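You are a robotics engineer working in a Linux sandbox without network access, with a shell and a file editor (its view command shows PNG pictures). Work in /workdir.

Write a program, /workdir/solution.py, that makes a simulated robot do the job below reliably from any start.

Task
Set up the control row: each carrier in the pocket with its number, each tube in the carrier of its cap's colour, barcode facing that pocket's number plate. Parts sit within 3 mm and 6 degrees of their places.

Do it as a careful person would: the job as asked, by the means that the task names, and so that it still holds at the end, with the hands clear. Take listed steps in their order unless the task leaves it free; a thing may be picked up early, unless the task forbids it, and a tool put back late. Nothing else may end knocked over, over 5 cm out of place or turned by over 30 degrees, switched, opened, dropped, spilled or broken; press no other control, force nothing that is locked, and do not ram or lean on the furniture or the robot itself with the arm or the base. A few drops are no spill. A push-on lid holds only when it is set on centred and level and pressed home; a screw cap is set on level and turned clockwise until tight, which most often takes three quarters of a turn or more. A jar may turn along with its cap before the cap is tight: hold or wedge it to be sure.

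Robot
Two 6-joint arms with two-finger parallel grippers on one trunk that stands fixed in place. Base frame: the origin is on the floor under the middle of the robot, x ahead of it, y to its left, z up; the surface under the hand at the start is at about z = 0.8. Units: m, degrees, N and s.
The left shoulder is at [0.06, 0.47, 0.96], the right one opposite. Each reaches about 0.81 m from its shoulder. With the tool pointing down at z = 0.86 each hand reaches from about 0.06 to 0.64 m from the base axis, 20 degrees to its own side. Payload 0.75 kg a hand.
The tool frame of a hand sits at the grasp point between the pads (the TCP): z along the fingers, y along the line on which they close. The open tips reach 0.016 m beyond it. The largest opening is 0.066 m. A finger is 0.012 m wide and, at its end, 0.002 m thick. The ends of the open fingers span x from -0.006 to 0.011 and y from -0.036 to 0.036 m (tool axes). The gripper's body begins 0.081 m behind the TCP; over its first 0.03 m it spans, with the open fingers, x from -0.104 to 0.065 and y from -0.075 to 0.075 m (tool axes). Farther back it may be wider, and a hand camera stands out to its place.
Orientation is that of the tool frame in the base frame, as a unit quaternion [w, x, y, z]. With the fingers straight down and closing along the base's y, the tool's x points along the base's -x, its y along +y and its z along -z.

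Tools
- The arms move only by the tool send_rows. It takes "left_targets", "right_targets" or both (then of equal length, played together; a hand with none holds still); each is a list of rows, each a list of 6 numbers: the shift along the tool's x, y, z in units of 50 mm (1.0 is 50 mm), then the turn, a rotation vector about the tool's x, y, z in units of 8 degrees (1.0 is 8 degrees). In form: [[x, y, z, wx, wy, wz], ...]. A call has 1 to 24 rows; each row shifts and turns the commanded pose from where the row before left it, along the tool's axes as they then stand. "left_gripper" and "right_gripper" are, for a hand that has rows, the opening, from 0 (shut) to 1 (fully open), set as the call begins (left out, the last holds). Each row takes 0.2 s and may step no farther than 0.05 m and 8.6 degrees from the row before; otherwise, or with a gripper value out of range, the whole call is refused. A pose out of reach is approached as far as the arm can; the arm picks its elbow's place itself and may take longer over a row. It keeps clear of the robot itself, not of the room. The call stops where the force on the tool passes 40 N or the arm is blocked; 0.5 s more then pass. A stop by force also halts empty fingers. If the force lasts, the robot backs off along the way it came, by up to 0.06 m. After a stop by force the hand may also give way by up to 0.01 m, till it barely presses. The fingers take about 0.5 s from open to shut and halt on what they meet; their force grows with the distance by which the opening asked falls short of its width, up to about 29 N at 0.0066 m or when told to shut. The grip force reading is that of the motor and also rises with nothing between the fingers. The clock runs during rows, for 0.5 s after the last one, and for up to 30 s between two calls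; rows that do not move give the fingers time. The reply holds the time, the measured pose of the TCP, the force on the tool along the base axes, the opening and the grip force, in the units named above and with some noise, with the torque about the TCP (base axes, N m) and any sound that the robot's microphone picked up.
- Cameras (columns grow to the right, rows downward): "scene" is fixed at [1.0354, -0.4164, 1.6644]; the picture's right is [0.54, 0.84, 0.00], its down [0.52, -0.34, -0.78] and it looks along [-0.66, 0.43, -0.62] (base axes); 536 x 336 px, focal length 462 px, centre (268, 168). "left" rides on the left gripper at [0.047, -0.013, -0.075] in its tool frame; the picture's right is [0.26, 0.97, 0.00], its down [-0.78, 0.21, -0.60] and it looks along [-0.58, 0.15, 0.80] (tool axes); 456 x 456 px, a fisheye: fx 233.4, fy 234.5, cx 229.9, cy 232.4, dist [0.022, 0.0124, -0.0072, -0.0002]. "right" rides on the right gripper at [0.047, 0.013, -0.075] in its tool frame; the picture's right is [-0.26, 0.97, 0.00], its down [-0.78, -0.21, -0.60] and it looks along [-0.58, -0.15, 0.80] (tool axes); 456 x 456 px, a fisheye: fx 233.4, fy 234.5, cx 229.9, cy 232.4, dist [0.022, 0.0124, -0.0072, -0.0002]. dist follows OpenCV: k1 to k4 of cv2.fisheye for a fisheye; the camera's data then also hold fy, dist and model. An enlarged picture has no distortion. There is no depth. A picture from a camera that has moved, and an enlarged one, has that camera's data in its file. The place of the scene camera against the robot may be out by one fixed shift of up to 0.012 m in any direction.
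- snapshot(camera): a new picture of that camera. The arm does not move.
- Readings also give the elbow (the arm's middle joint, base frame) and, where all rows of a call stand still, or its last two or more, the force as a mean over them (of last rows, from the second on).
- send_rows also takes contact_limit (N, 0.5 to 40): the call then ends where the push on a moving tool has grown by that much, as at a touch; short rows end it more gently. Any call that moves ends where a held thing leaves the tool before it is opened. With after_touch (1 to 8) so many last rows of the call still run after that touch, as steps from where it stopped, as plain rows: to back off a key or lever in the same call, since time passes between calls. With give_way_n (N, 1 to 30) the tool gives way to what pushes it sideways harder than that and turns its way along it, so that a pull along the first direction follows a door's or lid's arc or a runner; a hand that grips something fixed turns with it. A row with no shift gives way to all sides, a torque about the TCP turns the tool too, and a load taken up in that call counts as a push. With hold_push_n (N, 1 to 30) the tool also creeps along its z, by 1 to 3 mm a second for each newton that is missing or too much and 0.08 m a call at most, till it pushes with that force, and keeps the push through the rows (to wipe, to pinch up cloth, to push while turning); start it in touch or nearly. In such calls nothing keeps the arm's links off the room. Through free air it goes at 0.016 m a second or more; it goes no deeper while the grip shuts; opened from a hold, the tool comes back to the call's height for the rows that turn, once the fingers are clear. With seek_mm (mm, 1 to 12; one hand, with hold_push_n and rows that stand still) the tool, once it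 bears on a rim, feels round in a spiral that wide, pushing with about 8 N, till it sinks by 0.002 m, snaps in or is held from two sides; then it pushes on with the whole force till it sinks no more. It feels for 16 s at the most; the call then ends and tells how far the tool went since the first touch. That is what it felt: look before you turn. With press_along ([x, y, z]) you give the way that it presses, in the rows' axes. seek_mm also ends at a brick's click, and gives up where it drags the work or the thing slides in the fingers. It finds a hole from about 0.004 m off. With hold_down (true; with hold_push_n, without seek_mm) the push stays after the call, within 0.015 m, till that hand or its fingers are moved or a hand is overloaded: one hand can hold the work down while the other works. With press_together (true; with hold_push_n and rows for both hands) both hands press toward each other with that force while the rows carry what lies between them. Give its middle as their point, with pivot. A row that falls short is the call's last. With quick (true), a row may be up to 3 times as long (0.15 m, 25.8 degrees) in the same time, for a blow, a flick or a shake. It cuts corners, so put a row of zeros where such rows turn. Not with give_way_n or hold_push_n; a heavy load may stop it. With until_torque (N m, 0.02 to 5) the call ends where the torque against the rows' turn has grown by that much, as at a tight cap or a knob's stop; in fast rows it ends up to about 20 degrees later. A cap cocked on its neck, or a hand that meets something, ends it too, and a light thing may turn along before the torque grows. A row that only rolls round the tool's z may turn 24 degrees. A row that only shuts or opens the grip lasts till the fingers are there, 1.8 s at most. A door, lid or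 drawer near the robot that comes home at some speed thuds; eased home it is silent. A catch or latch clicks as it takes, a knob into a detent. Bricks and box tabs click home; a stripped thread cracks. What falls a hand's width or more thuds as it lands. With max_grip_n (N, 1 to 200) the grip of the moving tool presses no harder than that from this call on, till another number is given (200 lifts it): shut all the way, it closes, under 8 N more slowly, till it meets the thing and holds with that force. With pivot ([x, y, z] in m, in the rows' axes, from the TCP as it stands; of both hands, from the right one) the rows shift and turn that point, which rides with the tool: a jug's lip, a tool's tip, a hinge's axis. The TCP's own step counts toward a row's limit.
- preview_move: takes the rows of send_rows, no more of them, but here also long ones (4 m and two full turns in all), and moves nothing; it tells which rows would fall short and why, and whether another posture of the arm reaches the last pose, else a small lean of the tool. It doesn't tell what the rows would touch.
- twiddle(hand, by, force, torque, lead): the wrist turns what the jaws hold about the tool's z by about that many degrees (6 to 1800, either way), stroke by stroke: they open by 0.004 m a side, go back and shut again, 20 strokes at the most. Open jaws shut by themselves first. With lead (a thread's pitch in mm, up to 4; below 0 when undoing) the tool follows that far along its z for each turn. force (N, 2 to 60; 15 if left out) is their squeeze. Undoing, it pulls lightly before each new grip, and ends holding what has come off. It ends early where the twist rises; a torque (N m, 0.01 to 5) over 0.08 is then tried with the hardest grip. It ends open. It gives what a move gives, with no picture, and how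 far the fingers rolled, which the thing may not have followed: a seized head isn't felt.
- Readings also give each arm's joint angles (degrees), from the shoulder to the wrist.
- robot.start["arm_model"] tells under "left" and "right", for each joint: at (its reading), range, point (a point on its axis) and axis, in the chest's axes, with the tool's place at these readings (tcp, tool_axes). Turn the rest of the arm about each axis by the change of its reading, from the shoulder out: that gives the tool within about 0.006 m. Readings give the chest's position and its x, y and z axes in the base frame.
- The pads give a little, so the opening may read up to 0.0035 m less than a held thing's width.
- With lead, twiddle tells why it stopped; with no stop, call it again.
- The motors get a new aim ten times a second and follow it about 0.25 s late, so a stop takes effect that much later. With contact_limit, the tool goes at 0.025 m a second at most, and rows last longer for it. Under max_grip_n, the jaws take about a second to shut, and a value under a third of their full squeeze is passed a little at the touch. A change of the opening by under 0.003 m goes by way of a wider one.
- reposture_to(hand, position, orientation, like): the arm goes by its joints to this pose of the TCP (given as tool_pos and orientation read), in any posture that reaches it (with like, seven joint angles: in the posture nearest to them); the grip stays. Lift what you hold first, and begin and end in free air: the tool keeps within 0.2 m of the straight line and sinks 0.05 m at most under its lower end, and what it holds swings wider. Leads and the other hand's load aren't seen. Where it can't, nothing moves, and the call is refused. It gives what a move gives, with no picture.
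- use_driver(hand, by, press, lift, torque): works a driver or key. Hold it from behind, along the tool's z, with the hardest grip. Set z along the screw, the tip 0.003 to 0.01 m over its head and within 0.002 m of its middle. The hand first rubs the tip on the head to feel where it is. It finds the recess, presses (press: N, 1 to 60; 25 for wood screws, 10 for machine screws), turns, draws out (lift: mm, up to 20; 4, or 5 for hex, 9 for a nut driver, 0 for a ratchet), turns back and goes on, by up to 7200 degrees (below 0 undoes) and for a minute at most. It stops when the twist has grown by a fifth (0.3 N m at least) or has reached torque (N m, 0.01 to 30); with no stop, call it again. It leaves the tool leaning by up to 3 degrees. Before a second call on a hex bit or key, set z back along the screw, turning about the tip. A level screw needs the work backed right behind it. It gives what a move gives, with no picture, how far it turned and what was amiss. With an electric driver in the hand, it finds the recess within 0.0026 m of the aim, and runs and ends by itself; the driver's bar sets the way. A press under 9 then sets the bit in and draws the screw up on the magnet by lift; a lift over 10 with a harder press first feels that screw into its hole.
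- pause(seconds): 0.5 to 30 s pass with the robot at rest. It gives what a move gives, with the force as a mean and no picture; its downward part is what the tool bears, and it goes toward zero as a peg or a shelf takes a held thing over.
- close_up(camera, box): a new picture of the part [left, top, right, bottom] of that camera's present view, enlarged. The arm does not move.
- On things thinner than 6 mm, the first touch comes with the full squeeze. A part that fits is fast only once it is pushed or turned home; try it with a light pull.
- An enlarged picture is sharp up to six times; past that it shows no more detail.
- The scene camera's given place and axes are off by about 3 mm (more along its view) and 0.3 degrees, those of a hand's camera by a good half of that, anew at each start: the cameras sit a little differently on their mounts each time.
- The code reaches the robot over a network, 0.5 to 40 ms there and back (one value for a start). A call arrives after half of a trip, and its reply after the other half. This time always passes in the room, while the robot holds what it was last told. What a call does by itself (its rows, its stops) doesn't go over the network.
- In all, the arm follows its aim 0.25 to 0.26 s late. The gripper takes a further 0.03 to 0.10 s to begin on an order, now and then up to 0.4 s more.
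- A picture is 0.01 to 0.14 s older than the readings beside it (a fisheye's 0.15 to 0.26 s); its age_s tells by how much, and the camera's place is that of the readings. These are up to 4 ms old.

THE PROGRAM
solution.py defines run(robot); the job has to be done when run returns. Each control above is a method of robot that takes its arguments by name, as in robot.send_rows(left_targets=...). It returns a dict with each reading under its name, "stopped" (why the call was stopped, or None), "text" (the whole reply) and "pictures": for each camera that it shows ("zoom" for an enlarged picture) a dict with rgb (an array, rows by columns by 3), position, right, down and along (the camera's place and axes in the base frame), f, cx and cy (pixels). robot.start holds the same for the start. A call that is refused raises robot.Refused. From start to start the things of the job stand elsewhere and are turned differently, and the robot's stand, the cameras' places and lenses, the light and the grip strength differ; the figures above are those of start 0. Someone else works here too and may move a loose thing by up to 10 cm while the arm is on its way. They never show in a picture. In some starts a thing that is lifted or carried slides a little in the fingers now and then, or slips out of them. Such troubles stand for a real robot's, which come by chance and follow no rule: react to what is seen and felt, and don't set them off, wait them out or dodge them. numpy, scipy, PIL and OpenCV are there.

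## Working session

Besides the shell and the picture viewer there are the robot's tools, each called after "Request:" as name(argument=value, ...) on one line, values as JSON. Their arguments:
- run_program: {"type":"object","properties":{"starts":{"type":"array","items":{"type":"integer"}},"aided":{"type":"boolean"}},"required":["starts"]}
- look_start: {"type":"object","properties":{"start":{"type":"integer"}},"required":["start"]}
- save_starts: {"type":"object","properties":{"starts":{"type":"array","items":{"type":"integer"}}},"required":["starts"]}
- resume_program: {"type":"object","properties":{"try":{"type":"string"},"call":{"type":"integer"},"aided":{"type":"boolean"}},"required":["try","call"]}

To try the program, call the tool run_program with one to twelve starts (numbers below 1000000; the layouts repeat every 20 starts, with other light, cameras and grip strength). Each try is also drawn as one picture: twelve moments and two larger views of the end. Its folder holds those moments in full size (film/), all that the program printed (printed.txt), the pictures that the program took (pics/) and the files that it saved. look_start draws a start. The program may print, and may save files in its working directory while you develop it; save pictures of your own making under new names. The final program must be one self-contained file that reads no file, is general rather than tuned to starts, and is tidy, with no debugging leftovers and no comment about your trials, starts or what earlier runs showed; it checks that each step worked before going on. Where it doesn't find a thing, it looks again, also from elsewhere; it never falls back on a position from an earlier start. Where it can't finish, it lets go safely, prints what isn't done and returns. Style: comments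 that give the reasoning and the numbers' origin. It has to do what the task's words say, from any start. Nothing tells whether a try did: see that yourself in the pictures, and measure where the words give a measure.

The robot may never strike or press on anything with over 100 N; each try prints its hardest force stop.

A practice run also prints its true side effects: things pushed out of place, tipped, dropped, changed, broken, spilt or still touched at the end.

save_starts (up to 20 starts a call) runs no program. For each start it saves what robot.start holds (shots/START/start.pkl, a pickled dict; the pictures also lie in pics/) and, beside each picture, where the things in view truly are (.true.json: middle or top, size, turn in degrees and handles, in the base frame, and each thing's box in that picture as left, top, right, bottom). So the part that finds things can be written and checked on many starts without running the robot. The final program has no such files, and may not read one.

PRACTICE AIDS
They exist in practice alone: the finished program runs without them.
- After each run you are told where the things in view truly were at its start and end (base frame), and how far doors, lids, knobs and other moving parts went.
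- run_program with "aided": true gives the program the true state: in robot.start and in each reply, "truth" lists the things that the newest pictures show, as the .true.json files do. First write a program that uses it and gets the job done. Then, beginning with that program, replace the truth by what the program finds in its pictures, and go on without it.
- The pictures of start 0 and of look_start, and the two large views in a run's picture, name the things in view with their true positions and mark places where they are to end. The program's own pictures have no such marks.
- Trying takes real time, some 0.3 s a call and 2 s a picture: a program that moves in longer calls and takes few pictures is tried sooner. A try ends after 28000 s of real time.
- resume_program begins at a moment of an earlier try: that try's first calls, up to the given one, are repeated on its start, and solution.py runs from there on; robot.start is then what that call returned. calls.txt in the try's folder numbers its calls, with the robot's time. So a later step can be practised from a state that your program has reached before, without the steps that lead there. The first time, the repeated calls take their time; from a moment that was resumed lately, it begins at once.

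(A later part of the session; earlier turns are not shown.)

```bash
cd /workdir; cat src/c_view.py src/d_find.py
```

```text
# ---------------------------------------------------------------- pictures

FIXED = np.eye(6) * 1e-8        # the doubt of a camera that is not to move in a fit


class View:
    """A picture with its camera. For a hand's camera, tool is the TCP's pose, which moves with it."""

    def __init__(self, picture, tool=None, opening=0.0):
        self.rgb = np.asarray(picture["rgb"], np.float32)
        self.frame = given_pose([picture["right"], picture["down"], picture["along"]], picture["position"])
        self.focal = np.array([picture["f"], picture.get("fy", picture["f"])])
        self.centre = np.array([picture["cx"], picture["cy"]])
        self.dist = picture["dist"] if picture.get("model") == "fisheye" else None
        self.size = np.array(self.rgb.shape[1::-1])
        self.tool, self.opening = tool, opening

    @property
    def eye(self):
        return self.frame[:3, 3]

    @property
    def anchor(self):
        """The pose that the camera's errors are counted at."""
        return self.frame if self.tool is None else self.tool

    def shift(self, change):
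        self.frame = change @ self.frame
        if self.tool is not None:
            self.tool = change @ self.tool

    def project(self, points):
        local = (points - self.eye) @ self.frame[:3, :3]
        if self.dist is None:
            return self.centre + self.focal * local[..., :2] / np.maximum(local[..., 2:], 1.0)
        radius = np.hypot(local[..., :1], local[..., 1:2]) + 1e-9
        angle = np.arctan2(radius, local[..., 2:])
        bend = np.polyval([*self.dist[::-1], 1], np.minimum(angle, 1.5) ** 2)
        return self.centre + self.focal * local[..., :2] * angle * bend / radius

    def inside(self, pixels, margin=3):
        result = ((pixels >= margin) & (pixels <= self.size - 1 - margin)).all(-1)
        if self.dist is not None:           # the fisheye's corners are black beyond 64 degrees
            result &= np.linalg.norm((pixels - self.centre) / self.focal, axis=-1) < 1.13
        return result

    def enlarged(self, robot, camera, points):
        """A close-up of these points from the same place, or None if too few of them are in the picture."""
        pixels = self.project(points)
        pixels = pixels[self.inside(pixels)]
        if len(pixels) < len(points) / 2:
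            return None
        middle = (pixels.min(0) + pixels.max(0)) / 2
        half = np.maximum(np.ptp(pixels, axis=0) / 2, self.size / 12)       # it is sharp up to six times
        box = np.r_[np.maximum(middle - half, 0), np.minimum(middle + half, self.size)]
        view = View(robot.close_up(camera=camera, box=box.tolist())["pictures"]["zoom"], self.tool, self.opening)
        view.frame = self.frame
        return view

    def sample(self, pixels, image=None):
        flat = np.asarray(pixels, np.float32).reshape(-1, 2)
        padded = np.resize(flat, (len(flat) // 256 + 1, 256, 2))      # remap wants a picture's shape
        values = cv2.remap(self.rgb if image is None else image, padded, None, cv2.INTER_LINEAR,
                           borderMode=cv2.BORDER_REPLICATE)
        return values.reshape(-1, *values.shape[2:])[:len(flat)].reshape(pixels.shape[:-1] + values.shape[2:])

    def hidden(self, points, parts, owners=None, margin=1.0, fingers=True):
        """Which points lie behind a part or a finger. A part hides its own points with a negative margin."""
        result = np.zeros(len(points), bool)
        for index, part in enumerate(parts):
            start, end = (apply(np.linalg.inv(part.frame), p) for p in (points, self.eye))
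            ray = end - start
            grow = margin if owners is None else np.where(owners == index, -0.6, margin)
            rise = np.where(abs(ray[:, 2]) < 1e-6, 1e-6, ray[:, 2])
            nearest = -(start[:, :2] * ray[:, :2]).sum(1) / ((ray[:, :2] ** 2).sum(1) + 1e-9)
            for inner, outer, low, high in part.solids:
                a, b = np.sort(np.clip([(low - grow - start[:, 2]) / rise, (high + grow - start[:, 2]) / rise], 0, 1), 0)
                reach = np.linalg.norm(start[:, :2] + ray[:, :2] * np.array([a, b, np.clip(nearest, a, b)])[..., None], axis=2)
                result |= (b > a) & (reach[2] < outer + grow) & (reach[:2].max(0) > inner - grow)
        if fingers and self.tool is not None:
            start, end = (apply(np.linalg.inv(self.tool), p) for p in (points, self.eye))
            for side in (-1, 1):
                planes = ConvexHull(finger_corners(self.opening, side)).equations
                depth = start @ planes[:, :3].T + planes[:, 3] - 1.5        # the camera's mount is known to 1.5 mm
                rate = (end - start) @ planes[:, :3].T
                meets = -depth / np.where(abs(rate) < 1e-9, 1e-9, rate)
                enter = np.where(rate < 0, meets, 0).max(1, initial=0)
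                result |= enter < np.where(rate >= 0, meets, 1).min(1, initial=1)
        return result


def edge_drop(difference, mixes):
    """How much each edge's mix falls, given the difference of the colours on its two sides."""
    drop = (difference * np.array(list(MIXES.values()), np.float32)[mixes]).sum(-1)
    return np.where(mixes == MIX_NAMES.index("any"), 0.6 * abs(drop), drop)


class Outline:
    """The edges of some parts that a view should show."""

    def __init__(self, view, parts, others=()):
        rows = [part.edges(view.eye) for part in parts]
        owner = np.repeat(np.arange(len(parts)), [len(r) for r in rows])
        rows = np.vstack(rows)
        keep = view.inside(view.project(rows[:, :3]))
        keep[keep] = ~view.hidden(rows[keep, :3], [*parts, *others], owner[keep])
        rows, self.owner = rows[keep], owner[keep]
        self.view, self.points, self.mix = view, rows[:, :3], rows[:, 9].astype(int)
        self.pixels = view.project(self.points)
        along = view.project(self.points + 0.1 * rows[:, 3:6]) - self.pixels
        fall = view.project(self.points + 0.1 * rows[:, 6:9]) - self.pixels
        self.normal = unit(along[:, ::-1] * [1, -1])
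        self.normal *= np.sign((self.normal * fall).sum(1, keepdims=True))

    def contrast(self, pixels, span, image=None):
        """How much each edge's mix falls across these pixels (leading axes are free)."""
        inner, outer = (self.view.sample(pixels + side * span * self.normal, image) for side in (-1, 1))
        return edge_drop(inner - outer, self.mix)

    def search(self, radius):
        """For each edge, how far along its normal the picture has it (pixels), and how strong it is there."""
        offsets = np.arange(-radius - 0.5, radius + 0.51, 0.5)
        drop = self.contrast(self.pixels + offsets[:, None, None] * self.normal, 0.9)
        peak = (drop[1:-1] >= drop[:-2]) & (drop[1:-1] > drop[2:])
        nearness = np.exp(-0.5 * (offsets[1:-1, None] / radius) ** 2)
        best = np.where(peak, drop[1:-1] * nearness, 0).argmax(0)
        each = np.arange(len(best))
        before, top, after = (drop[best + k, each] for k in range(3))
        fine = 0.25 * (before - after) / np.minimum(before - 2 * top + after, -1e-3)
        return offsets[best + 1] + np.clip(fine, -0.5, 0.5), np.where(peak[best, each], top, 0)


def slack(sideways, up, lean, turn=0.01):
    """The covariance of a part's shift and turn, counted at its grip point."""
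    return np.diag([sideways, sideways, up, lean, lean, turn]) ** 2


def rough_align(view, parts, doubt, others=()):
    """Move the camera within its doubt (a covariance) to where the parts' edges meet the most contrast."""
    outline = Outline(view, parts, others)
    if len(outline.points) < 20:
        return
    random = np.random.default_rng(0)
    centre, mean, cover = view.anchor[:3, 3], np.zeros(6), doubt
    for span in (6.0, 4.5, 3.5, 2.5, 2.0):
        image = cv2.GaussianBlur(view.rgb, (0, 0), span / 2.5)
        steps = random.multivariate_normal(mean, cover, 400)
        points = (outline.points - centre - steps[:, None, :3]) @ turn(steps[:, 3:]) + centre
        score = np.tanh(outline.contrast(view.project(points), span / 1.5, image) / 50).sum(1)
        best = steps[np.argsort(2 * (steps @ np.linalg.inv(doubt) * steps).sum(1) - score)[:30]]
        mean, cover = best.mean(0), 1.5 * np.cov(best.T) + 0.08 ** 2 * doubt
    view.shift(motion(mean, centre))


def rough_place(view, part, doubt, others):
    """The same search for one part, before a known camera."""
    arm = lever(view.anchor[:3, 3] - part.grip_point)
    before = view.frame
    rough_align(view, [part], arm @ doubt @ arm.T, others)
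    change = before @ np.linalg.inv(view.frame)
    view.shift(change)
    part.frame = change @ part.frame


def refine(view, parts, doubt, free, others=(), radii=(5, 3, 2, 1.5), prior=None):
    """Fit the camera and the free parts to the picture's edges, by robust least squares.

    doubt:  the covariance of the view's anchor about prior (about where it stands if left out).
    free:   for each part that may move, its slack.
    others: parts that only hide.
    Leaves in each part the share of its edges that were found; returns the anchor's new covariance.
    """
    movers = [part for part in parts if part in free]
    belief = block_diag(np.linalg.inv(doubt), *(np.linalg.inv(free[part]) for part in movers))
    total = np.zeros(len(belief))
    total[:6] = gap(view.anchor if prior is None else prior, view.anchor)
    normal_matrix = belief
    for part in parts:
        part.count = part.support = 0
    for radius in radii:
        outline = Outline(view, parts, others)
        if len(outline.points) < 8:
            break
        offset, strength = outline.search(radius)
        points, centre = outline.points, view.anchor[:3, 3]
        slope = np.stack([((view.project(points + 0.05 * e) - outline.pixels) * outline.normal).sum(1) / 0.05
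                          for e in np.eye(3)], 1)
        pivots = [part.grip_point for part in movers]
        blocks = [-np.c_[slope, np.radians(np.cross(points - centre, slope))]]
        for part, pivot in zip(movers, pivots):
            own = (outline.owner == parts.index(part))[:, None]
            blocks.append(np.c_[slope, np.radians(np.cross(points - pivot, slope))] * own)
        jacobian = np.hstack(blocks)
        trust = np.clip((strength - 5) / 25, 0, 1) / 0.6 ** 2         # a clear edge is good to 0.6 pixels
        step = np.zeros(len(belief))
        for scale in np.geomspace(radius, max(0.45, radius / 5), 5):
            weight = trust / (1 + ((offset - jacobian @ step) / scale) ** 2) ** 2
            normal_matrix = jacobian.T @ (jacobian * weight[:, None]) + belief
            step = np.linalg.solve(normal_matrix, jacobian.T @ (weight * offset) - belief @ total)
        total += step
        for k, (part, pivot) in enumerate(zip(movers, pivots), 1):
            part.frame = motion(step[6 * k:6 * k + 6], pivot) @ part.frame
        view.shift(motion(step[:6], centre))
        found = (abs(offset - jacobian @ step) < 0.6 * radius) & (strength > 8)
        for index, part in enumerate(parts):
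            own = outline.owner == index
            part.count, part.support = own.sum(), found[own].sum() / max(own.sum(), 1)
    return np.linalg.inv(normal_matrix)[:6, :6]


def refind(view, part, doubt, others):
    """Fit one part before a known camera: where it was and, unless it is plainly there, by ever wider searches.

    Tells whether it shows. If not, its frame stays as it was.
    """
    start, trials = part.frame, []
    for width in (0, 1, 2.5):
        part.frame = start
        if width:
            rough_place(view, part, width ** 2 * doubt, others)
        refine(view, [part], FIXED, {part: max(width, 1) ** 2 * doubt}, others)
        trials.append((part.count * (part.support - 0.4) - width, part.count, part.support, part.frame))
        if part.support > 0.9:
            break
    _, part.count, part.support, frame = max(trials, key=lambda trial: trial[0])
    part.frame = frame if part.shows else start
    return part.shows


# ---------------------------------------------------------------- finding things

def plan_view(view, height, area, pitch):
    """The picture redrawn on a level plane as if from above, and that plane's points. Unseen ones are black."""
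    xs, ys = np.meshgrid(np.arange(*area[0], pitch), np.arange(*area[1], pitch), indexing="ij")
    grid = np.dstack([xs, ys, np.full(xs.shape, height)])
    pixels = view.project(grid)
    return view.sample(pixels) * view.inside(pixels)[..., None], grid


def ring_mean(image, inner, outer, pitch, sector=None):
    """The mean over a ring round each point, or over one of the ring's eight sectors."""
    steps = np.arange(-int(outer / pitch), int(outer / pitch) + 1) * pitch
    x, y = np.meshgrid(steps, steps)
    kernel = (np.hypot(x, y) >= inner) & (np.hypot(x, y) <= outer)
    if sector is not None:
        kernel &= abs(wrap(bearing([x, y]) - 45 * sector)) <= 22.5
    return cv2.filter2D(image, -1, (kernel / kernel.sum()).astype(np.float32))


def tint(rgb, colour):
    """How much of that colour there is, whatever the brightness."""
    return (rgb @ np.float32(MIXES[colour])) / (rgb.max(-1) + 25)


def colour_name(ratios):
    """The colour of some pixels, given as ratios to white; None if it is not plain."""
    red, green, blue = np.log(ratios).T
    hues = (red - green) + 1j * (blue - green)
    hue = hues[np.argsort(-abs(hues))[:len(hues) // 2]].mean()       # digits and blur only make it paler
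    if abs(hue - 0.08j) < 0.28:         # the grey is a little blue
        return "grey"
    name = min(HUES, key=lambda colour: abs(wrap(np.angle(hue, deg=True) - HUES[colour])))
    return name if abs(hue) > 0.45 else None


def best_layout(marks, grid, yaws):
    """The level pose at which some marks, each a score map and a place in that pose, add up to the most."""
    pitch, best, layout = grid[1, 0, 0] - grid[0, 0, 0], -np.inf, None
    for yaw in yaws:
        shifts = [np.round(turn([0, 0, yaw])[:2, :2] @ place / pitch).astype(int) for _, place in marks]
        score = sum(np.roll(image, -shift, (0, 1)) for (image, _), shift in zip(marks, shifts))
        if score.max() > best:
            best, layout = score.max(), pose(turn([0, 0, yaw]), grid.reshape(-1, 3)[score.argmax()] * [1, 1, 0])
    return layout


def find_row(view, doubt, pockets):
    """Find the five black rings with their coloured plates.

    The view comes in the frame of the table under the robot, and is left in the row's frame. Returns
    the change from the one to the other, or None if the row does not show.
    """
    pitch = 2.0
    rgb, grid = plan_view(view, 7.0, [(200, 800), (-400, 400)], pitch)
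    light = np.log(rgb.mean(2) + 15)
    ring = np.clip(ring_mean(light, 0, 14, pitch) - ring_mean(light, 19, 26, pitch), 0, 0.7)
    marks = [(ring, POCKETS[colour]) for colour in COLOURS]
    marks += [(2.5 * np.clip(ring_mean(tint(rgb, colour), 0, 16, pitch), 0, 0.3), np.add(POCKETS[colour], [PLATE_X, 0]))
              for colour in COLOURS[:4]]
    change = np.linalg.inv(best_layout(marks, grid, range(-60, 61, 2)))      # the plates are on the robot's side
    view.shift(change)
    both, arm = np.kron(np.eye(2), change[:3, :3]), lever(view.anchor[:3, 3])
    doubt = both @ doubt @ both.T + arm @ np.diag([3, 3, 0, 0, 0, 1.5]) ** 2 @ arm.T      # the search's own steps
    before = view.frame
    rough_align(view, pockets, doubt)
    refine(view, pockets, doubt, {})
    note("row", np.array([p.support for p in pockets]))  #D
    if sum(pocket.support > 0.45 for pocket in pockets) < 3:
        return None
    return pose(turn(UP * gap(before, view.frame)[5])) @ change


def wall_colours(view, part, radius, heights, others):
    """The picture's colours on the side of a part that faces the camera."""
    facing = bearing(apply(np.linalg.inv(part.frame), view.eye))
    points = apply(part.frame, radius * outward(facing + np.linspace(-60, 60, 25)) + heights[:, None, None] * UP).reshape(-1, 3)
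    pixels = view.project(points)
    return view.sample(pixels)[view.inside(pixels) & ~view.hidden(points, [p for p in others if p is not part])]


def band_colour(view, carrier, others):
    """A carrier's colour, told against its own white; None where too little of the band shows."""
    sight = view.eye - carrier.foot - 35 * carrier.axis
    distance = np.linalg.norm(sight)
    slant = (np.linalg.norm(np.cross(sight, carrier.axis)) - 16.3) / distance
    band = wall_colours(view, carrier, 16.3, np.linspace(32, 39, 4), others)
    white = wall_colours(view, carrier, 16.3, np.linspace(18, 25, 4), others)
    if 15 * slant * view.focal[0] / distance < 4.5 or min(len(band), len(white)) < 50:      # the band's height in pixels
        return None
    return colour_name((band + 8) / (np.percentile(white, 70, axis=0) + 8))


def cap_colour(view, tube):
    cap = apply(tube.frame, list(itertools.product((-3, 0, 3), (-3, 0, 3), (72, 75, 78))))
    return colour_name(view.sample(view.project(cap)) + 8)


def colour_of(view, part, others):
    return band_colour(view, part, others) if isinstance(part, Carrier) else cap_colour(view, part)


def fits(view, part, others, least, level=True):
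    """Slide a newly found part to where its edges are, and tell whether that share of them is there."""
    refine(view, [part], FIXED, {part: slack(4, 0.01, 0.01) if level else slack(4, 5, 3)}, others=others, radii=(6, 3, 1.5))
    return part.count >= 24 and part.support >= least


def peaks(score, grid, least, count):
    """The points of a plan view at which a score stands out the most."""
    tops = (score == cv2.dilate(score, np.ones((11, 11)))) & (score > least)
    return grid[tops][np.argsort(-score[tops])[:count]]


def spot_carriers(view, known):
    """Upright carriers, other than the known parts: from above each is a white ring round a dark hole."""
    pitch = 1.5
    rgb, grid = plan_view(view, 45.7, WORK_AREA, pitch)
    light = np.log(rgb[..., 1] + 15)
    sectors = np.sort([ring_mean(light, 10.5, 15, pitch, sector) for sector in range(8)], 0)
    score = sectors[2] - ring_mean(light, 0, 7, pitch)       # two sectors may be hidden
    found = []
    for top in peaks(score, grid, 0.35, 10):
        carrier = Carrier(None, pose(position=top * [1, 1, 0]))
        near = [part for part in [*known, *found] if np.hypot(*(part.foot - top)[:2]) < 22]
        beside = max(PLATE[0] - top[0], abs(top[1]) - PLATE[3]) > 17      # else it may stand on the plate or a ring
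        if not near and fits(view, carrier, known, 0.76, beside) and carrier.foot[2] > -3:      # clutter reaches 0.68
            carrier.colour = band_colour(view, carrier, known)
            found.append(carrier)
    return found


def poses_round(view, part, spot, height):
    """Guesses for a part whose side shows at a spot, that far from its foot, with their scores.

    Every direction of its axis is tried. A roll about the line of sight leaves the same edges in view, so
    they are worked out once for each slant.
    """
    sight, image, guesses = unit(view.eye - spot), cv2.GaussianBlur(view.rgb, (0, 0), 1.2), []
    rolls = turn(np.arange(0, 360, 8)[:, None] * sight).transpose(0, 2, 1)
    for slant in range(30, 151, 12):
        rotation = aligning(UP, sight) @ turn([0, slant, 0])
        part.frame = pose(rotation, spot - rotation @ [-0.4 * part.WIDTH, 0, height])
        rows = part.edges(view.eye)
        rows = rows[~view.hidden(rows[:, :3], [part], np.zeros(len(rows)), fingers=False)]
        across = unit(np.cross(rows[:, 3:6], sight))
        across *= 2.5 * np.sign((across * rows[:, 6:9]).sum(1, keepdims=True))
        # Each guess slides along the line of sight till it rests about as high as the row's plate.
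        lowest = ((apply(part.frame, part.skin()) - spot) @ rolls)[..., 2].min(1)
        spots = spot + sight * (3 - lowest - spot[2])[:, None] / sight[2]
        inner, outer = (view.sample(view.project((rows[:, :3] + side * across - spot) @ rolls + spots[:, None]), image)
                        for side in (-1, 1))
        scores = np.tanh(edge_drop(inner - outer, rows[:, 9].astype(int)) / 40).mean(1)
        k = scores.argmax()
        guesses.append((scores[k], pose(rolls[k].T, spots[k]) @ pose(position=-spot) @ part.frame))
    return guesses


def spot_fallen(view, kind, colour, others):
    """A part that has left the hand and may now lie, lean or stand anywhere, if it shows.

    The search starts from spots of its colour. Grey is too like the table, so there it starts from the white.
    """
    pitch, patch = 2.0, np.array(list(itertools.product((-1, 0, 1), (-1, 0, 1), [0])))
    rgb, grid = plan_view(view, kind.WIDTH, WORK_AREA, pitch)
    image, size = (rgb[..., 1] / 255, 10) if colour == "grey" else (tint(rgb, colour), 6)
    spots = peaks(ring_mean(image, 0, size, pitch) - ring_mean(image, 2.3 * size, 3.3 * size, pitch), grid, 0.06, 60)
    spots = spots[view.inside(view.project(spots), 12) & ~view.hidden(spots, others)
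                  & (np.linalg.norm(spots - view.eye, axis=1) < 1.3 * view.focal[0])]       # at least 0.77 pixels a mm
    if colour == "grey":
        spots, height = [spot + 5 * step for spot in spots[:6] for step in patch], 16.0
    else:
        spots = [spot for spot in spots if colour_name(view.sample(view.project(spot + 3 * patch)) + 8) == colour][:12]
        height = kind.GRIP_HEIGHT
    guesses = [guess for spot in spots for guess in poses_round(view, kind(colour, None), spot, height)]
    parts = [kind(colour, frame) for _, frame in sorted(guesses, key=lambda guess: -guess[0])[:8]]
    for part, g in zip(parts, sorted(guesses, key=lambda guess: -guess[0])): part.score = g[0]  #D
    parts = [part for part in parts if refind(view, part, slack(2.5, 4, 5), others) and -4 < part.bottom < 55
             and colour_of(view, part, others) == colour and abs(unit(view.eye - part.grip_point) @ part.axis) < 0.9]
    best = max(parts, key=lambda part: part.evidence, default=None)
    return best if best and best.evidence > 14 else None        # plates and digits reach 13


def spot_seated(view, kind, seat, others):
    """The carrier or tube that stands in a seat, if one shows."""
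    part, others = kind(None, pose(turn(180 * UP), seat.floor), seat), [seat, *others]
    part.colour = colour_of(view, part, others)
    plain = part.colour in (COLOURS if kind is Carrier else HUES)
    return part if plain and fits(view, part, others, 0.7) else None


def spot_rack(view, others):
    """The tubes in the rack, found as coloured caps in a line; none if fewer than three are plain."""
    pitch = 1.5
    rgb, grid = plan_view(view, RACK_FLOOR + 72.5, WORK_AREA, pitch)        # the caps' middles
    spots = [cv2.GaussianBlur(image, (0, 0), 4.5 / pitch) - np.maximum(ring_mean(image, 14, 20, pitch), 0)
             for image in (tint(rgb, colour) for colour in HUES)]
    caps = np.sqrt(np.clip(np.max(spots, 0), 0, 1))
    rack = best_layout([(caps, (0, y)) for y in CUPS], grid, range(-90, 90, 2))
    tubes = [tube for y in CUPS if (tube := spot_seated(view, Tube, Cup(apply(rack, [0, y, 0])), others))]
    for tube in tubes:
        tube.seat = Cup(tube.foot)
    return tubes if len({tube.colour for tube in tubes}) == len(tubes) >= 3 else []
```

```bash
cd /workdir; cat src/d_label.py src/e_arm.py
```

```text
def find_print(view, tube, others):
    """Where the label's middle is, as an angle round the tube, and whether its print shows at all.

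    Along the tube, the bars change the brightness by about 0.8 (as a logarithm) within 0.75 mm, the text by
    half of that, and paper, glass and liquid by nearly nothing. That pattern is slid round the tube.
    """
    offsets = np.arange(-64.0, 65.0, 2.0)
    angles = bearing(apply(np.linalg.inv(tube.frame), view.eye)) + offsets
    heights = np.arange(tube.LOW + 4, tube.HIGH - 4, 0.25)
    points = apply(tube.frame, tube.RADIUS * outward(angles) + heights[:, None, None] * UP).reshape(-1, 3)
    pixels = view.project(points)
    shows = (view.inside(pixels) & ~view.hidden(points, [tube, *others], np.zeros(len(points)))).reshape(len(heights), -1)
    light = np.log(view.sample(pixels)[:, :2].mean(1) + 10).reshape(len(heights), -1)
    pairs = shows[3:] & shows[:-3]
    stripes = (abs(light[3:] - light[:-3]) * pairs).sum(0) / np.maximum(pairs.sum(0), 1)
    weights = pairs.mean(0) * np.cos(np.radians(offsets))
    turns = angles[0] + np.arange(360.0)
    along = wrap(angles - turns[:, None])
    pattern = sum(level * np.clip(np.minimum(along - low, high - along) / 5 + 0.5, 0, 1)
                  for level, (low, high) in ((1.0, tube.BARS), (0.5, tube.TEXT)))
    depth = np.clip((pattern * stripes) @ weights / (pattern ** 2 @ weights + 1e-9), 0.4, 1.0)      # blur lowers it
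    misfit = (stripes - 0.04 - depth[:, None] * pattern) ** 2 @ weights
    blank = (stripes - 0.04) ** 2 @ weights
    # Above the liquid, the print also shows from behind. So it takes a fair view of the whole to tell.
    if weights.sum() < 28 or unit(view.eye - tube.foot - 45 * tube.axis) @ tube.axis > 0.96:
        return None, False
    if misfit.min() > min(0.45 * blank, blank - 0.4):
        return wrap(angles.mean() + 180), False
    return wrap(turns[misfit.argmin()]), True

# ---------------------------------------------------------------- an arm

class Arm:
    """One arm: its kinematics, what the pictures tell about its errors, and moves that allow for friction.

    The errors are the state of a Kalman filter: six joint offsets, which explain all but 0.5 mm and
    0.12 degrees, the base's place against the row, and a rest that fades as the hand travels.
    """
    JOINT_DOUBT = np.array([1.2, 1.0, 1.0, 3.0, 2.0, 3.0])
    BASE_DOUBT = np.array([11.0, 11.0, 3.0, 0.1, 0.1, 0.5])    # the scene camera's place may be out by 12 mm
    LOCAL_DOUBT = np.array([0.8, 0.8, 0.8, 0.18, 0.18, 0.18])
    # A joint rests this far short of its aim after a move up and after a move down its scale. The shoulder's
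    # figure holds the arm's weight. They change with posture, so each move corrects them.
    LAG = np.array([[0.17, -0.1, -0.1, 0.2, 0.12, 0.1], [-0.17, -1.6, -0.75, -0.2, -0.2, -0.1]])
    JUMP = np.array([0.08, 0.15, 0.15, 0.1, 0.1, 0.1])         # scatter of a joint that breaks loose
    SUBSETS = np.array(list(itertools.product((False, True), repeat=6)))
    STRAIGHT = 606.0        # shoulder to wrist, by two links of about the same length
    REACH = 596.0
    HAND = 200.0            # wrist to TCP
    PACE = 28.0             # mm a row in free air

    def __init__(self, robot, side):
        self.robot, self.side = robot, side
        model = robot.start["arm_model"][side]
        chest = given_pose(robot.start["chest axes"], robot.start["chest position"])
        self.used = [j for j, (low, high) in enumerate(model["range"]) if low < high]
        self.range = np.array(model["range"])[self.used].T
        self.points = apply(chest, 1000 * np.array(model["point"]))[self.used]
        self.axes = unit(np.array(model["axis"])[self.used] @ chest[:3, :3].T)
        self.zero = self.joints = np.array(model["at"])[self.used]
        self.sign = np.sign(self.points[1, 1])      # of its shoulder's y
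        self.zero_pose = chest @ given_pose(model["tool_axes"], model["tcp"])
        self.base = pose(position=(0, 0, -TABLE))
        self.errors = np.zeros(18)
        self.cover = np.diag(np.r_[self.JOINT_DOUBT, self.BASE_DOUBT, self.LOCAL_DOUBT] ** 2)
        self.lag = self.LAG.copy()
        self.held = self.hold = None        # the part in the hand, and its pose in the tool frame
        self.parked, self.failures = True, []       # whether it is out of the way; poses at which it had trouble
        self.read(robot.start)
        self.aim, self.shut = self.joints.copy(), False
        # The camera's pose in the tool frame: as the robot has it, and as the fingers in its pictures have it.
        self.given_mount = np.linalg.inv(self.reading) @ View(robot.start["pictures"][side]).frame
        self.mount, self.mount_shifts = self.given_mount, []

    def forward(self, joints):
        """The TCP's pose in the base frame, and its change per degree of each joint."""
        frame, points, axes = np.eye(4), [], []
        for point, axis, rotation in zip(self.points, self.axes, turn(self.axes * (joints - self.zero)[:, None])):
            points.append(apply(frame, point))
            axes.append(frame[:3, :3] @ axis)
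            frame = frame @ pose(rotation, point - rotation @ point)
        frame = frame @ self.zero_pose
        return frame, np.c_[np.radians(np.cross(axes, frame[:3, 3] - np.array(points))), axes].T

    def predict(self, joints):
        """The same in the row's frame, with the errors as far as they are known."""
        frame, jacobian = self.forward(joints + self.errors[:6])
        base = motion(self.errors[6:12], np.zeros(3)) @ self.base
        return moved(base @ frame, self.errors[12:]), np.kron(np.eye(2), base[:3, :3]) @ jacobian

    @staticmethod
    def solve(model, target, joints):
        """The joint angles, near those given, at which the model gives the target; None out of reach."""
        for _ in range(40):
            frame, jacobian = model(joints)
            step = np.linalg.lstsq(jacobian, gap(frame, target), rcond=None)[0]
            joints = joints + step * min(1.0, 12.0 / (abs(step).max() + 1e-9))
            if abs(step).max() < 0.05:
                return joints
        return None

    @property
    def tool(self):
        return self.predict(self.joints)[0]

    @property
    def shoulder(self):
        return apply(motion(self.errors[6:12], np.zeros(3)) @ self.base, self.points[1])

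    def strain(self, tools):
        """For an array of TCP poses: the wrist's distance from the shoulder, and the least turn that a joint has left."""
        wrist = tools[..., :3, 3] - self.HAND * tools[..., :3, 2] - self.shoulder
        stretch = np.linalg.norm(wrist, axis=-1)
        climb, bend = np.arcsin(wrist[..., 2] / stretch), np.arccos(np.minimum(stretch / self.STRAIGHT, 1))
        forearm = unit(wrist * [1, 1, 0]) * np.cos(climb - bend)[..., None] + UP * np.sin(climb - bend)[..., None]
        pitch = angle_between(forearm, tools[..., :3, 2])
        hinge = np.cross(forearm, tools[..., :3, 2])
        roll = np.maximum(angle_between(hinge, np.cross(UP, wrist)), angle_between(hinge, tools[..., :3, 1]))
        shoulder = 78.7 - np.degrees(climb + bend)      # at its zero, the upper arm leans forward by 11.3 degrees
        _, most_shoulder, _, _, most_pitch, most_roll = self.range[1]
        # A nearly straight wrist counts as an end, since its two rolls would whirl round there.
        return stretch, np.min([most_shoulder - shoulder + 6, most_pitch - pitch, pitch - 15, most_roll - roll], 0)

    def straight(self, start, target, nod=0.0):
        """Poses on the straight way, tilted back by nod in its middle. The hand turns round the front, as its roll ends behind."""
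        def heading(tool):
            outward = bearing(tool[:3, 3] - self.shoulder)
            return outward + wrap(heading_of(tool) - outward)

        swing, shift = heading(target) - heading(start), target[:3, 3] - start[:3, 3]
        rest = turn_of(turn(-swing * UP) @ target[:3, :3] @ start[:3, :3].T)
        shares = np.linspace(0, 1, 33)[:, None]
        rotations = turn(shares * swing * UP) @ turn(shares * rest) @ start[:3, :3] @ turn(np.sin(np.pi * shares) * [0, nod, 0])
        return np.array([pose(rotation, start[:3, 3] + share * shift) for rotation, share in zip(rotations, shares)])

    def skin(self):
        """Points on the hand and on what it holds, in the tool frame."""
        points = hand_points(self.opening, self.mount[:3, 3])
        return np.vstack([points, apply(self.hold, self.held.skin())]) if self.held else points

    def play(self):
        """The slack of the held part: it slides between the pads and swings about their line, but does little else."""
        jaws, axis = self.tool[:3, 1], self.held.axis
        axes = np.kron(np.eye(2), np.c_[np.cross(jaws, axis), jaws, axis])
        return axes @ np.diag([2.0, 1.2, 2.5, 1.8, 4.5, 0.01]) ** 2 @ axes.T

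    def sensitivity(self):
        frame, jacobian = self.predict(self.joints)
        return np.hstack([jacobian, lever(frame[:3, 3]), np.eye(6)])

    def doubt(self):
        """Covariance of the TCP's pose."""
        sensitivity = self.sensitivity()
        return sensitivity @ self.cover @ sensitivity.T

    def learn(self, seen, seen_cover):
        """Take over a pose that was fitted to a picture with doubt() as its prior."""
        before = self.doubt()
        gain = self.cover @ self.sensitivity().T @ np.linalg.inv(before)
        for _ in range(2):
            self.errors = self.errors + gain @ gap(self.tool, seen)
        self.cover = self.cover - gain @ (before - seen_cover) @ gain.T
        self.carry_along()

    def carry_along(self):
        if self.held is not None:
            self.held.frame = self.tool @ self.hold

    def read(self, reply):
        side = self.side
        w, x, y, z = reply[side + "_orientation"]
        self.opening = 1000 * reply[side + "_grip_width"]
        self.force = np.array(reply[side + "_force"])
        self.update(pose(Rotation.from_quat([x, y, z, w]).as_matrix(), 1000 * np.array(reply[side + "_tool_pos"])),
                    np.array(reply[side + "_joint angles"])[self.used])

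    def update(self, reading, coarse):
        """Take in a reading of the TCP, which is finer than those of the joints."""
        self.reading = reading
        joints = self.solve(self.forward, reading, coarse)
        joints = coarse if joints is None else joints
        keep = min(0.95, np.exp(-np.linalg.norm(joints - self.joints) / 20))
        fade = np.r_[np.ones(12), np.full(6, keep)]
        self.errors = self.errors * fade
        self.cover = self.cover * np.outer(fade, fade) + np.diag((1 - fade ** 2) * np.r_[np.zeros(12), self.LOCAL_DOUBT ** 2])
        self.joints = joints
        self.carry_along()

    def view(self):
        """A new picture from the hand, placed by what is known so far."""
        view = View(self.robot.snapshot(camera=self.side)["pictures"][self.side], opening=self.opening)
        self.update(view.frame @ np.linalg.inv(self.given_mount), self.joints)
        if self.held is None and len(self.mount_shifts) < 3:
            view.frame = self.given_mount
            fingers = Fingers(np.eye(4), self.opening)
            refine(view, [fingers], FIXED, {fingers: slack(3, 3, 3)}, radii=(12, 8, 4, 2, 1.5))
            note("fingers", self.side, fingers.foot, fingers.support)  #D
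            if fingers.support > 0.7:
                self.mount_shifts.append(-fingers.foot)
                self.mount = pose(position=np.median(self.mount_shifts, 0)) @ self.given_mount
        view.tool, view.frame = self.tool, self.tool @ self.mount
        return view

    def send(self, aims, **options):
        """Command these joint angles one after the other, as rows of the tool."""
        rows, at = [], self.forward(self.aim)[0]
        for aim in aims:
            step = gap(at, self.forward(aim)[0])
            count = int(max(np.linalg.norm(step[:3]) / 48, np.linalg.norm(step[3:]) / 8.3)) + 1     # a row's limits
            for _ in range(count):
                rows.append([*(step[:3] @ at[:3, :3] / count / 50), *(step[3:] @ at[:3, :3] / count / 8)])
                at = moved(at, step / count)
        self.aim, fault = aims[-1], None
        for first in range(0, len(rows), 24):
            if not fault:
                reply = self.robot.send_rows(**{self.side + "_targets": np.array(rows[first:first + 24]).tolist()}, **options)
                self.read(reply)
                fault = reply["stopped"]
        if fault or abs(self.aim - self.joints).max() > 8:
            # Rows count from the command, so no more of them can be sent till it is known again.
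            self.aim = self.joints.copy()
            self.reposture(raised(self.reading, 20), self.joints)
            raise Trouble(f"the {self.side} arm did not get there ({fault or 'its joints did not follow'})")

    def choose(self, change, point):
        """The least set of joints that makes this change at the point, and how far each is to go.

        A joint that sticks cannot be moved by a hair, and the first three have long levers. So small
        errors are left to the wrist, at the price of a little lean.
        """
        frame, jacobian = self.predict(self.joints + change)
        effect = np.array([1, 1, 0.7, 0.7, 0.7, 0.7])[:, None] * (lever(frame[:3, :3] @ point) @ jacobian)
        wanted, scatter = effect @ change, ((effect * self.JUMP) ** 2).sum(0)
        steps = [np.linalg.lstsq(effect * subset, wanted, rcond=None)[0] * subset for subset in self.SUBSETS]
        return min(steps, key=lambda step: ((wanted - effect @ step) ** 2).sum() + scatter @ (step != 0))

    def go(self, target, point=GRIP, pace=PACE, free=True):
        """Move the TCP straight to the target, pace mm a row."""
        self.follow(paced(self.straight(self.tool, target), pace), point, free)

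    def joint_route(self, tools):
        """The joints' angles from here through these poses; None if a joint would reach its end or whirl round."""
        route = [self.joints]
        for tool in tools:
            joints = self.solve(self.predict, tool, route[-1])
            if joints is None or abs(joints - route[-1]).max() > 45 or (joints < self.range[0] + 2).any() or (joints > self.range[1] - 2).any():
                return None
            route.append(joints)
        return np.array(route)

    def follow(self, tools, point=GRIP, free=True):
        """Take the TCP through these poses, a row for each. In touch (not free) the lags aren't corrected."""
        target = tools[-1]  #D
        route = self.joint_route(tools)
        if route is None:
            raise Trouble(f"the {self.side} arm does not reach there")
        end = self.joints + self.choose(route[-1] - self.joints, point)
        whole = gap(self.tool, target)  #D
        at, aim, aims, ways = self.joints, self.aim, [], np.full(6, -1)
        for joints in route[1:] + np.linspace(0, end - route[-1], len(route))[1:]:
            moves = abs(joints - at) > 0.03
            ways = np.where(moves, joints < at, ways)
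            at = np.where(moves, joints, at)
            aim = np.where(moves, at + self.lag[ways, range(6)], aim)
            aims.append(aim)
        self.send(aims + [aim])         # a still row, as a picture shows the hand a quarter second ago
        if free:
            # Most of a miss is sag, which is the same both ways; the shoulder's friction grows with it, too.
            share = np.where(ways == [[0], [1]], 1.0, [1, 0.4, 0.8, 1, 1, 1]) * (ways >= 0)
            self.lag = self.LAG + np.clip(self.lag - self.LAG + 0.5 * share * (end - self.joints), -1.5, 1.5)
        note("go", self.side, "by", whole, "miss", self.miss(target, point), "dq", end - self.joints, "lag", self.aim - self.joints, "F", self.force)  #D

    def miss(self, target, point=GRIP):
        """What is left to go for this point of the tool frame, and what is left to turn."""
        tool = self.tool
        return np.r_[apply(target, point) - apply(tool, point), gap(tool, target)[3:]]

    def settle(self, target, point=GRIP, within=1.0, tries=6):
        """Go to the target and correct until the point is there; tells whether it got there."""
        for _ in range(tries):
            miss = self.miss(target, point)
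            if max(np.hypot(*miss[:2]), abs(miss[2]) / 2, np.linalg.norm(miss[3:]) / 2) < within:
                return True
            self.go(target, point)
        return False

    def grips(self, part):
        """Whether the jaws stand at this part's width; the pads give by up to 3.5 mm."""
        return part.WAIST - 4.5 < self.opening < part.WIDTH + 1.5

    def set_jaws(self, opening):
        self.shut = opening == 0
        self.send([self.aim] * 3, **{self.side + "_gripper": float(np.clip(opening / FULL_OPENING, 0, 1))})

    @property
    def rest_pose(self):
        """In the base frame: up and out to the arm's own side, clear of the other arm and the scene camera's view."""
        return pose(tool_axes(0, 0), (280, 430 * self.sign, 1060))

    def reposture(self, target, near):
        """Go to a pose in the base frame by the joints, which also tells exactly where the command stands."""
        aim = self.solve(self.forward, target, near)
        if aim is None:
            raise Trouble(f"the {self.side} arm does not reach there")
        like = np.zeros(7)
        like[self.used] = aim
        x, y, z, w = Rotation.from_matrix(target[:3, :3]).as_quat().tolist()
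        self.read(self.robot.reposture_to(hand=self.side, position=(target[:3, 3] / 1000).tolist(),
                                          orientation=[w, x, y, z], like=like.tolist()))
        self.aim = aim

    def park(self):
        self.reposture(self.rest_pose, self.zero)
```

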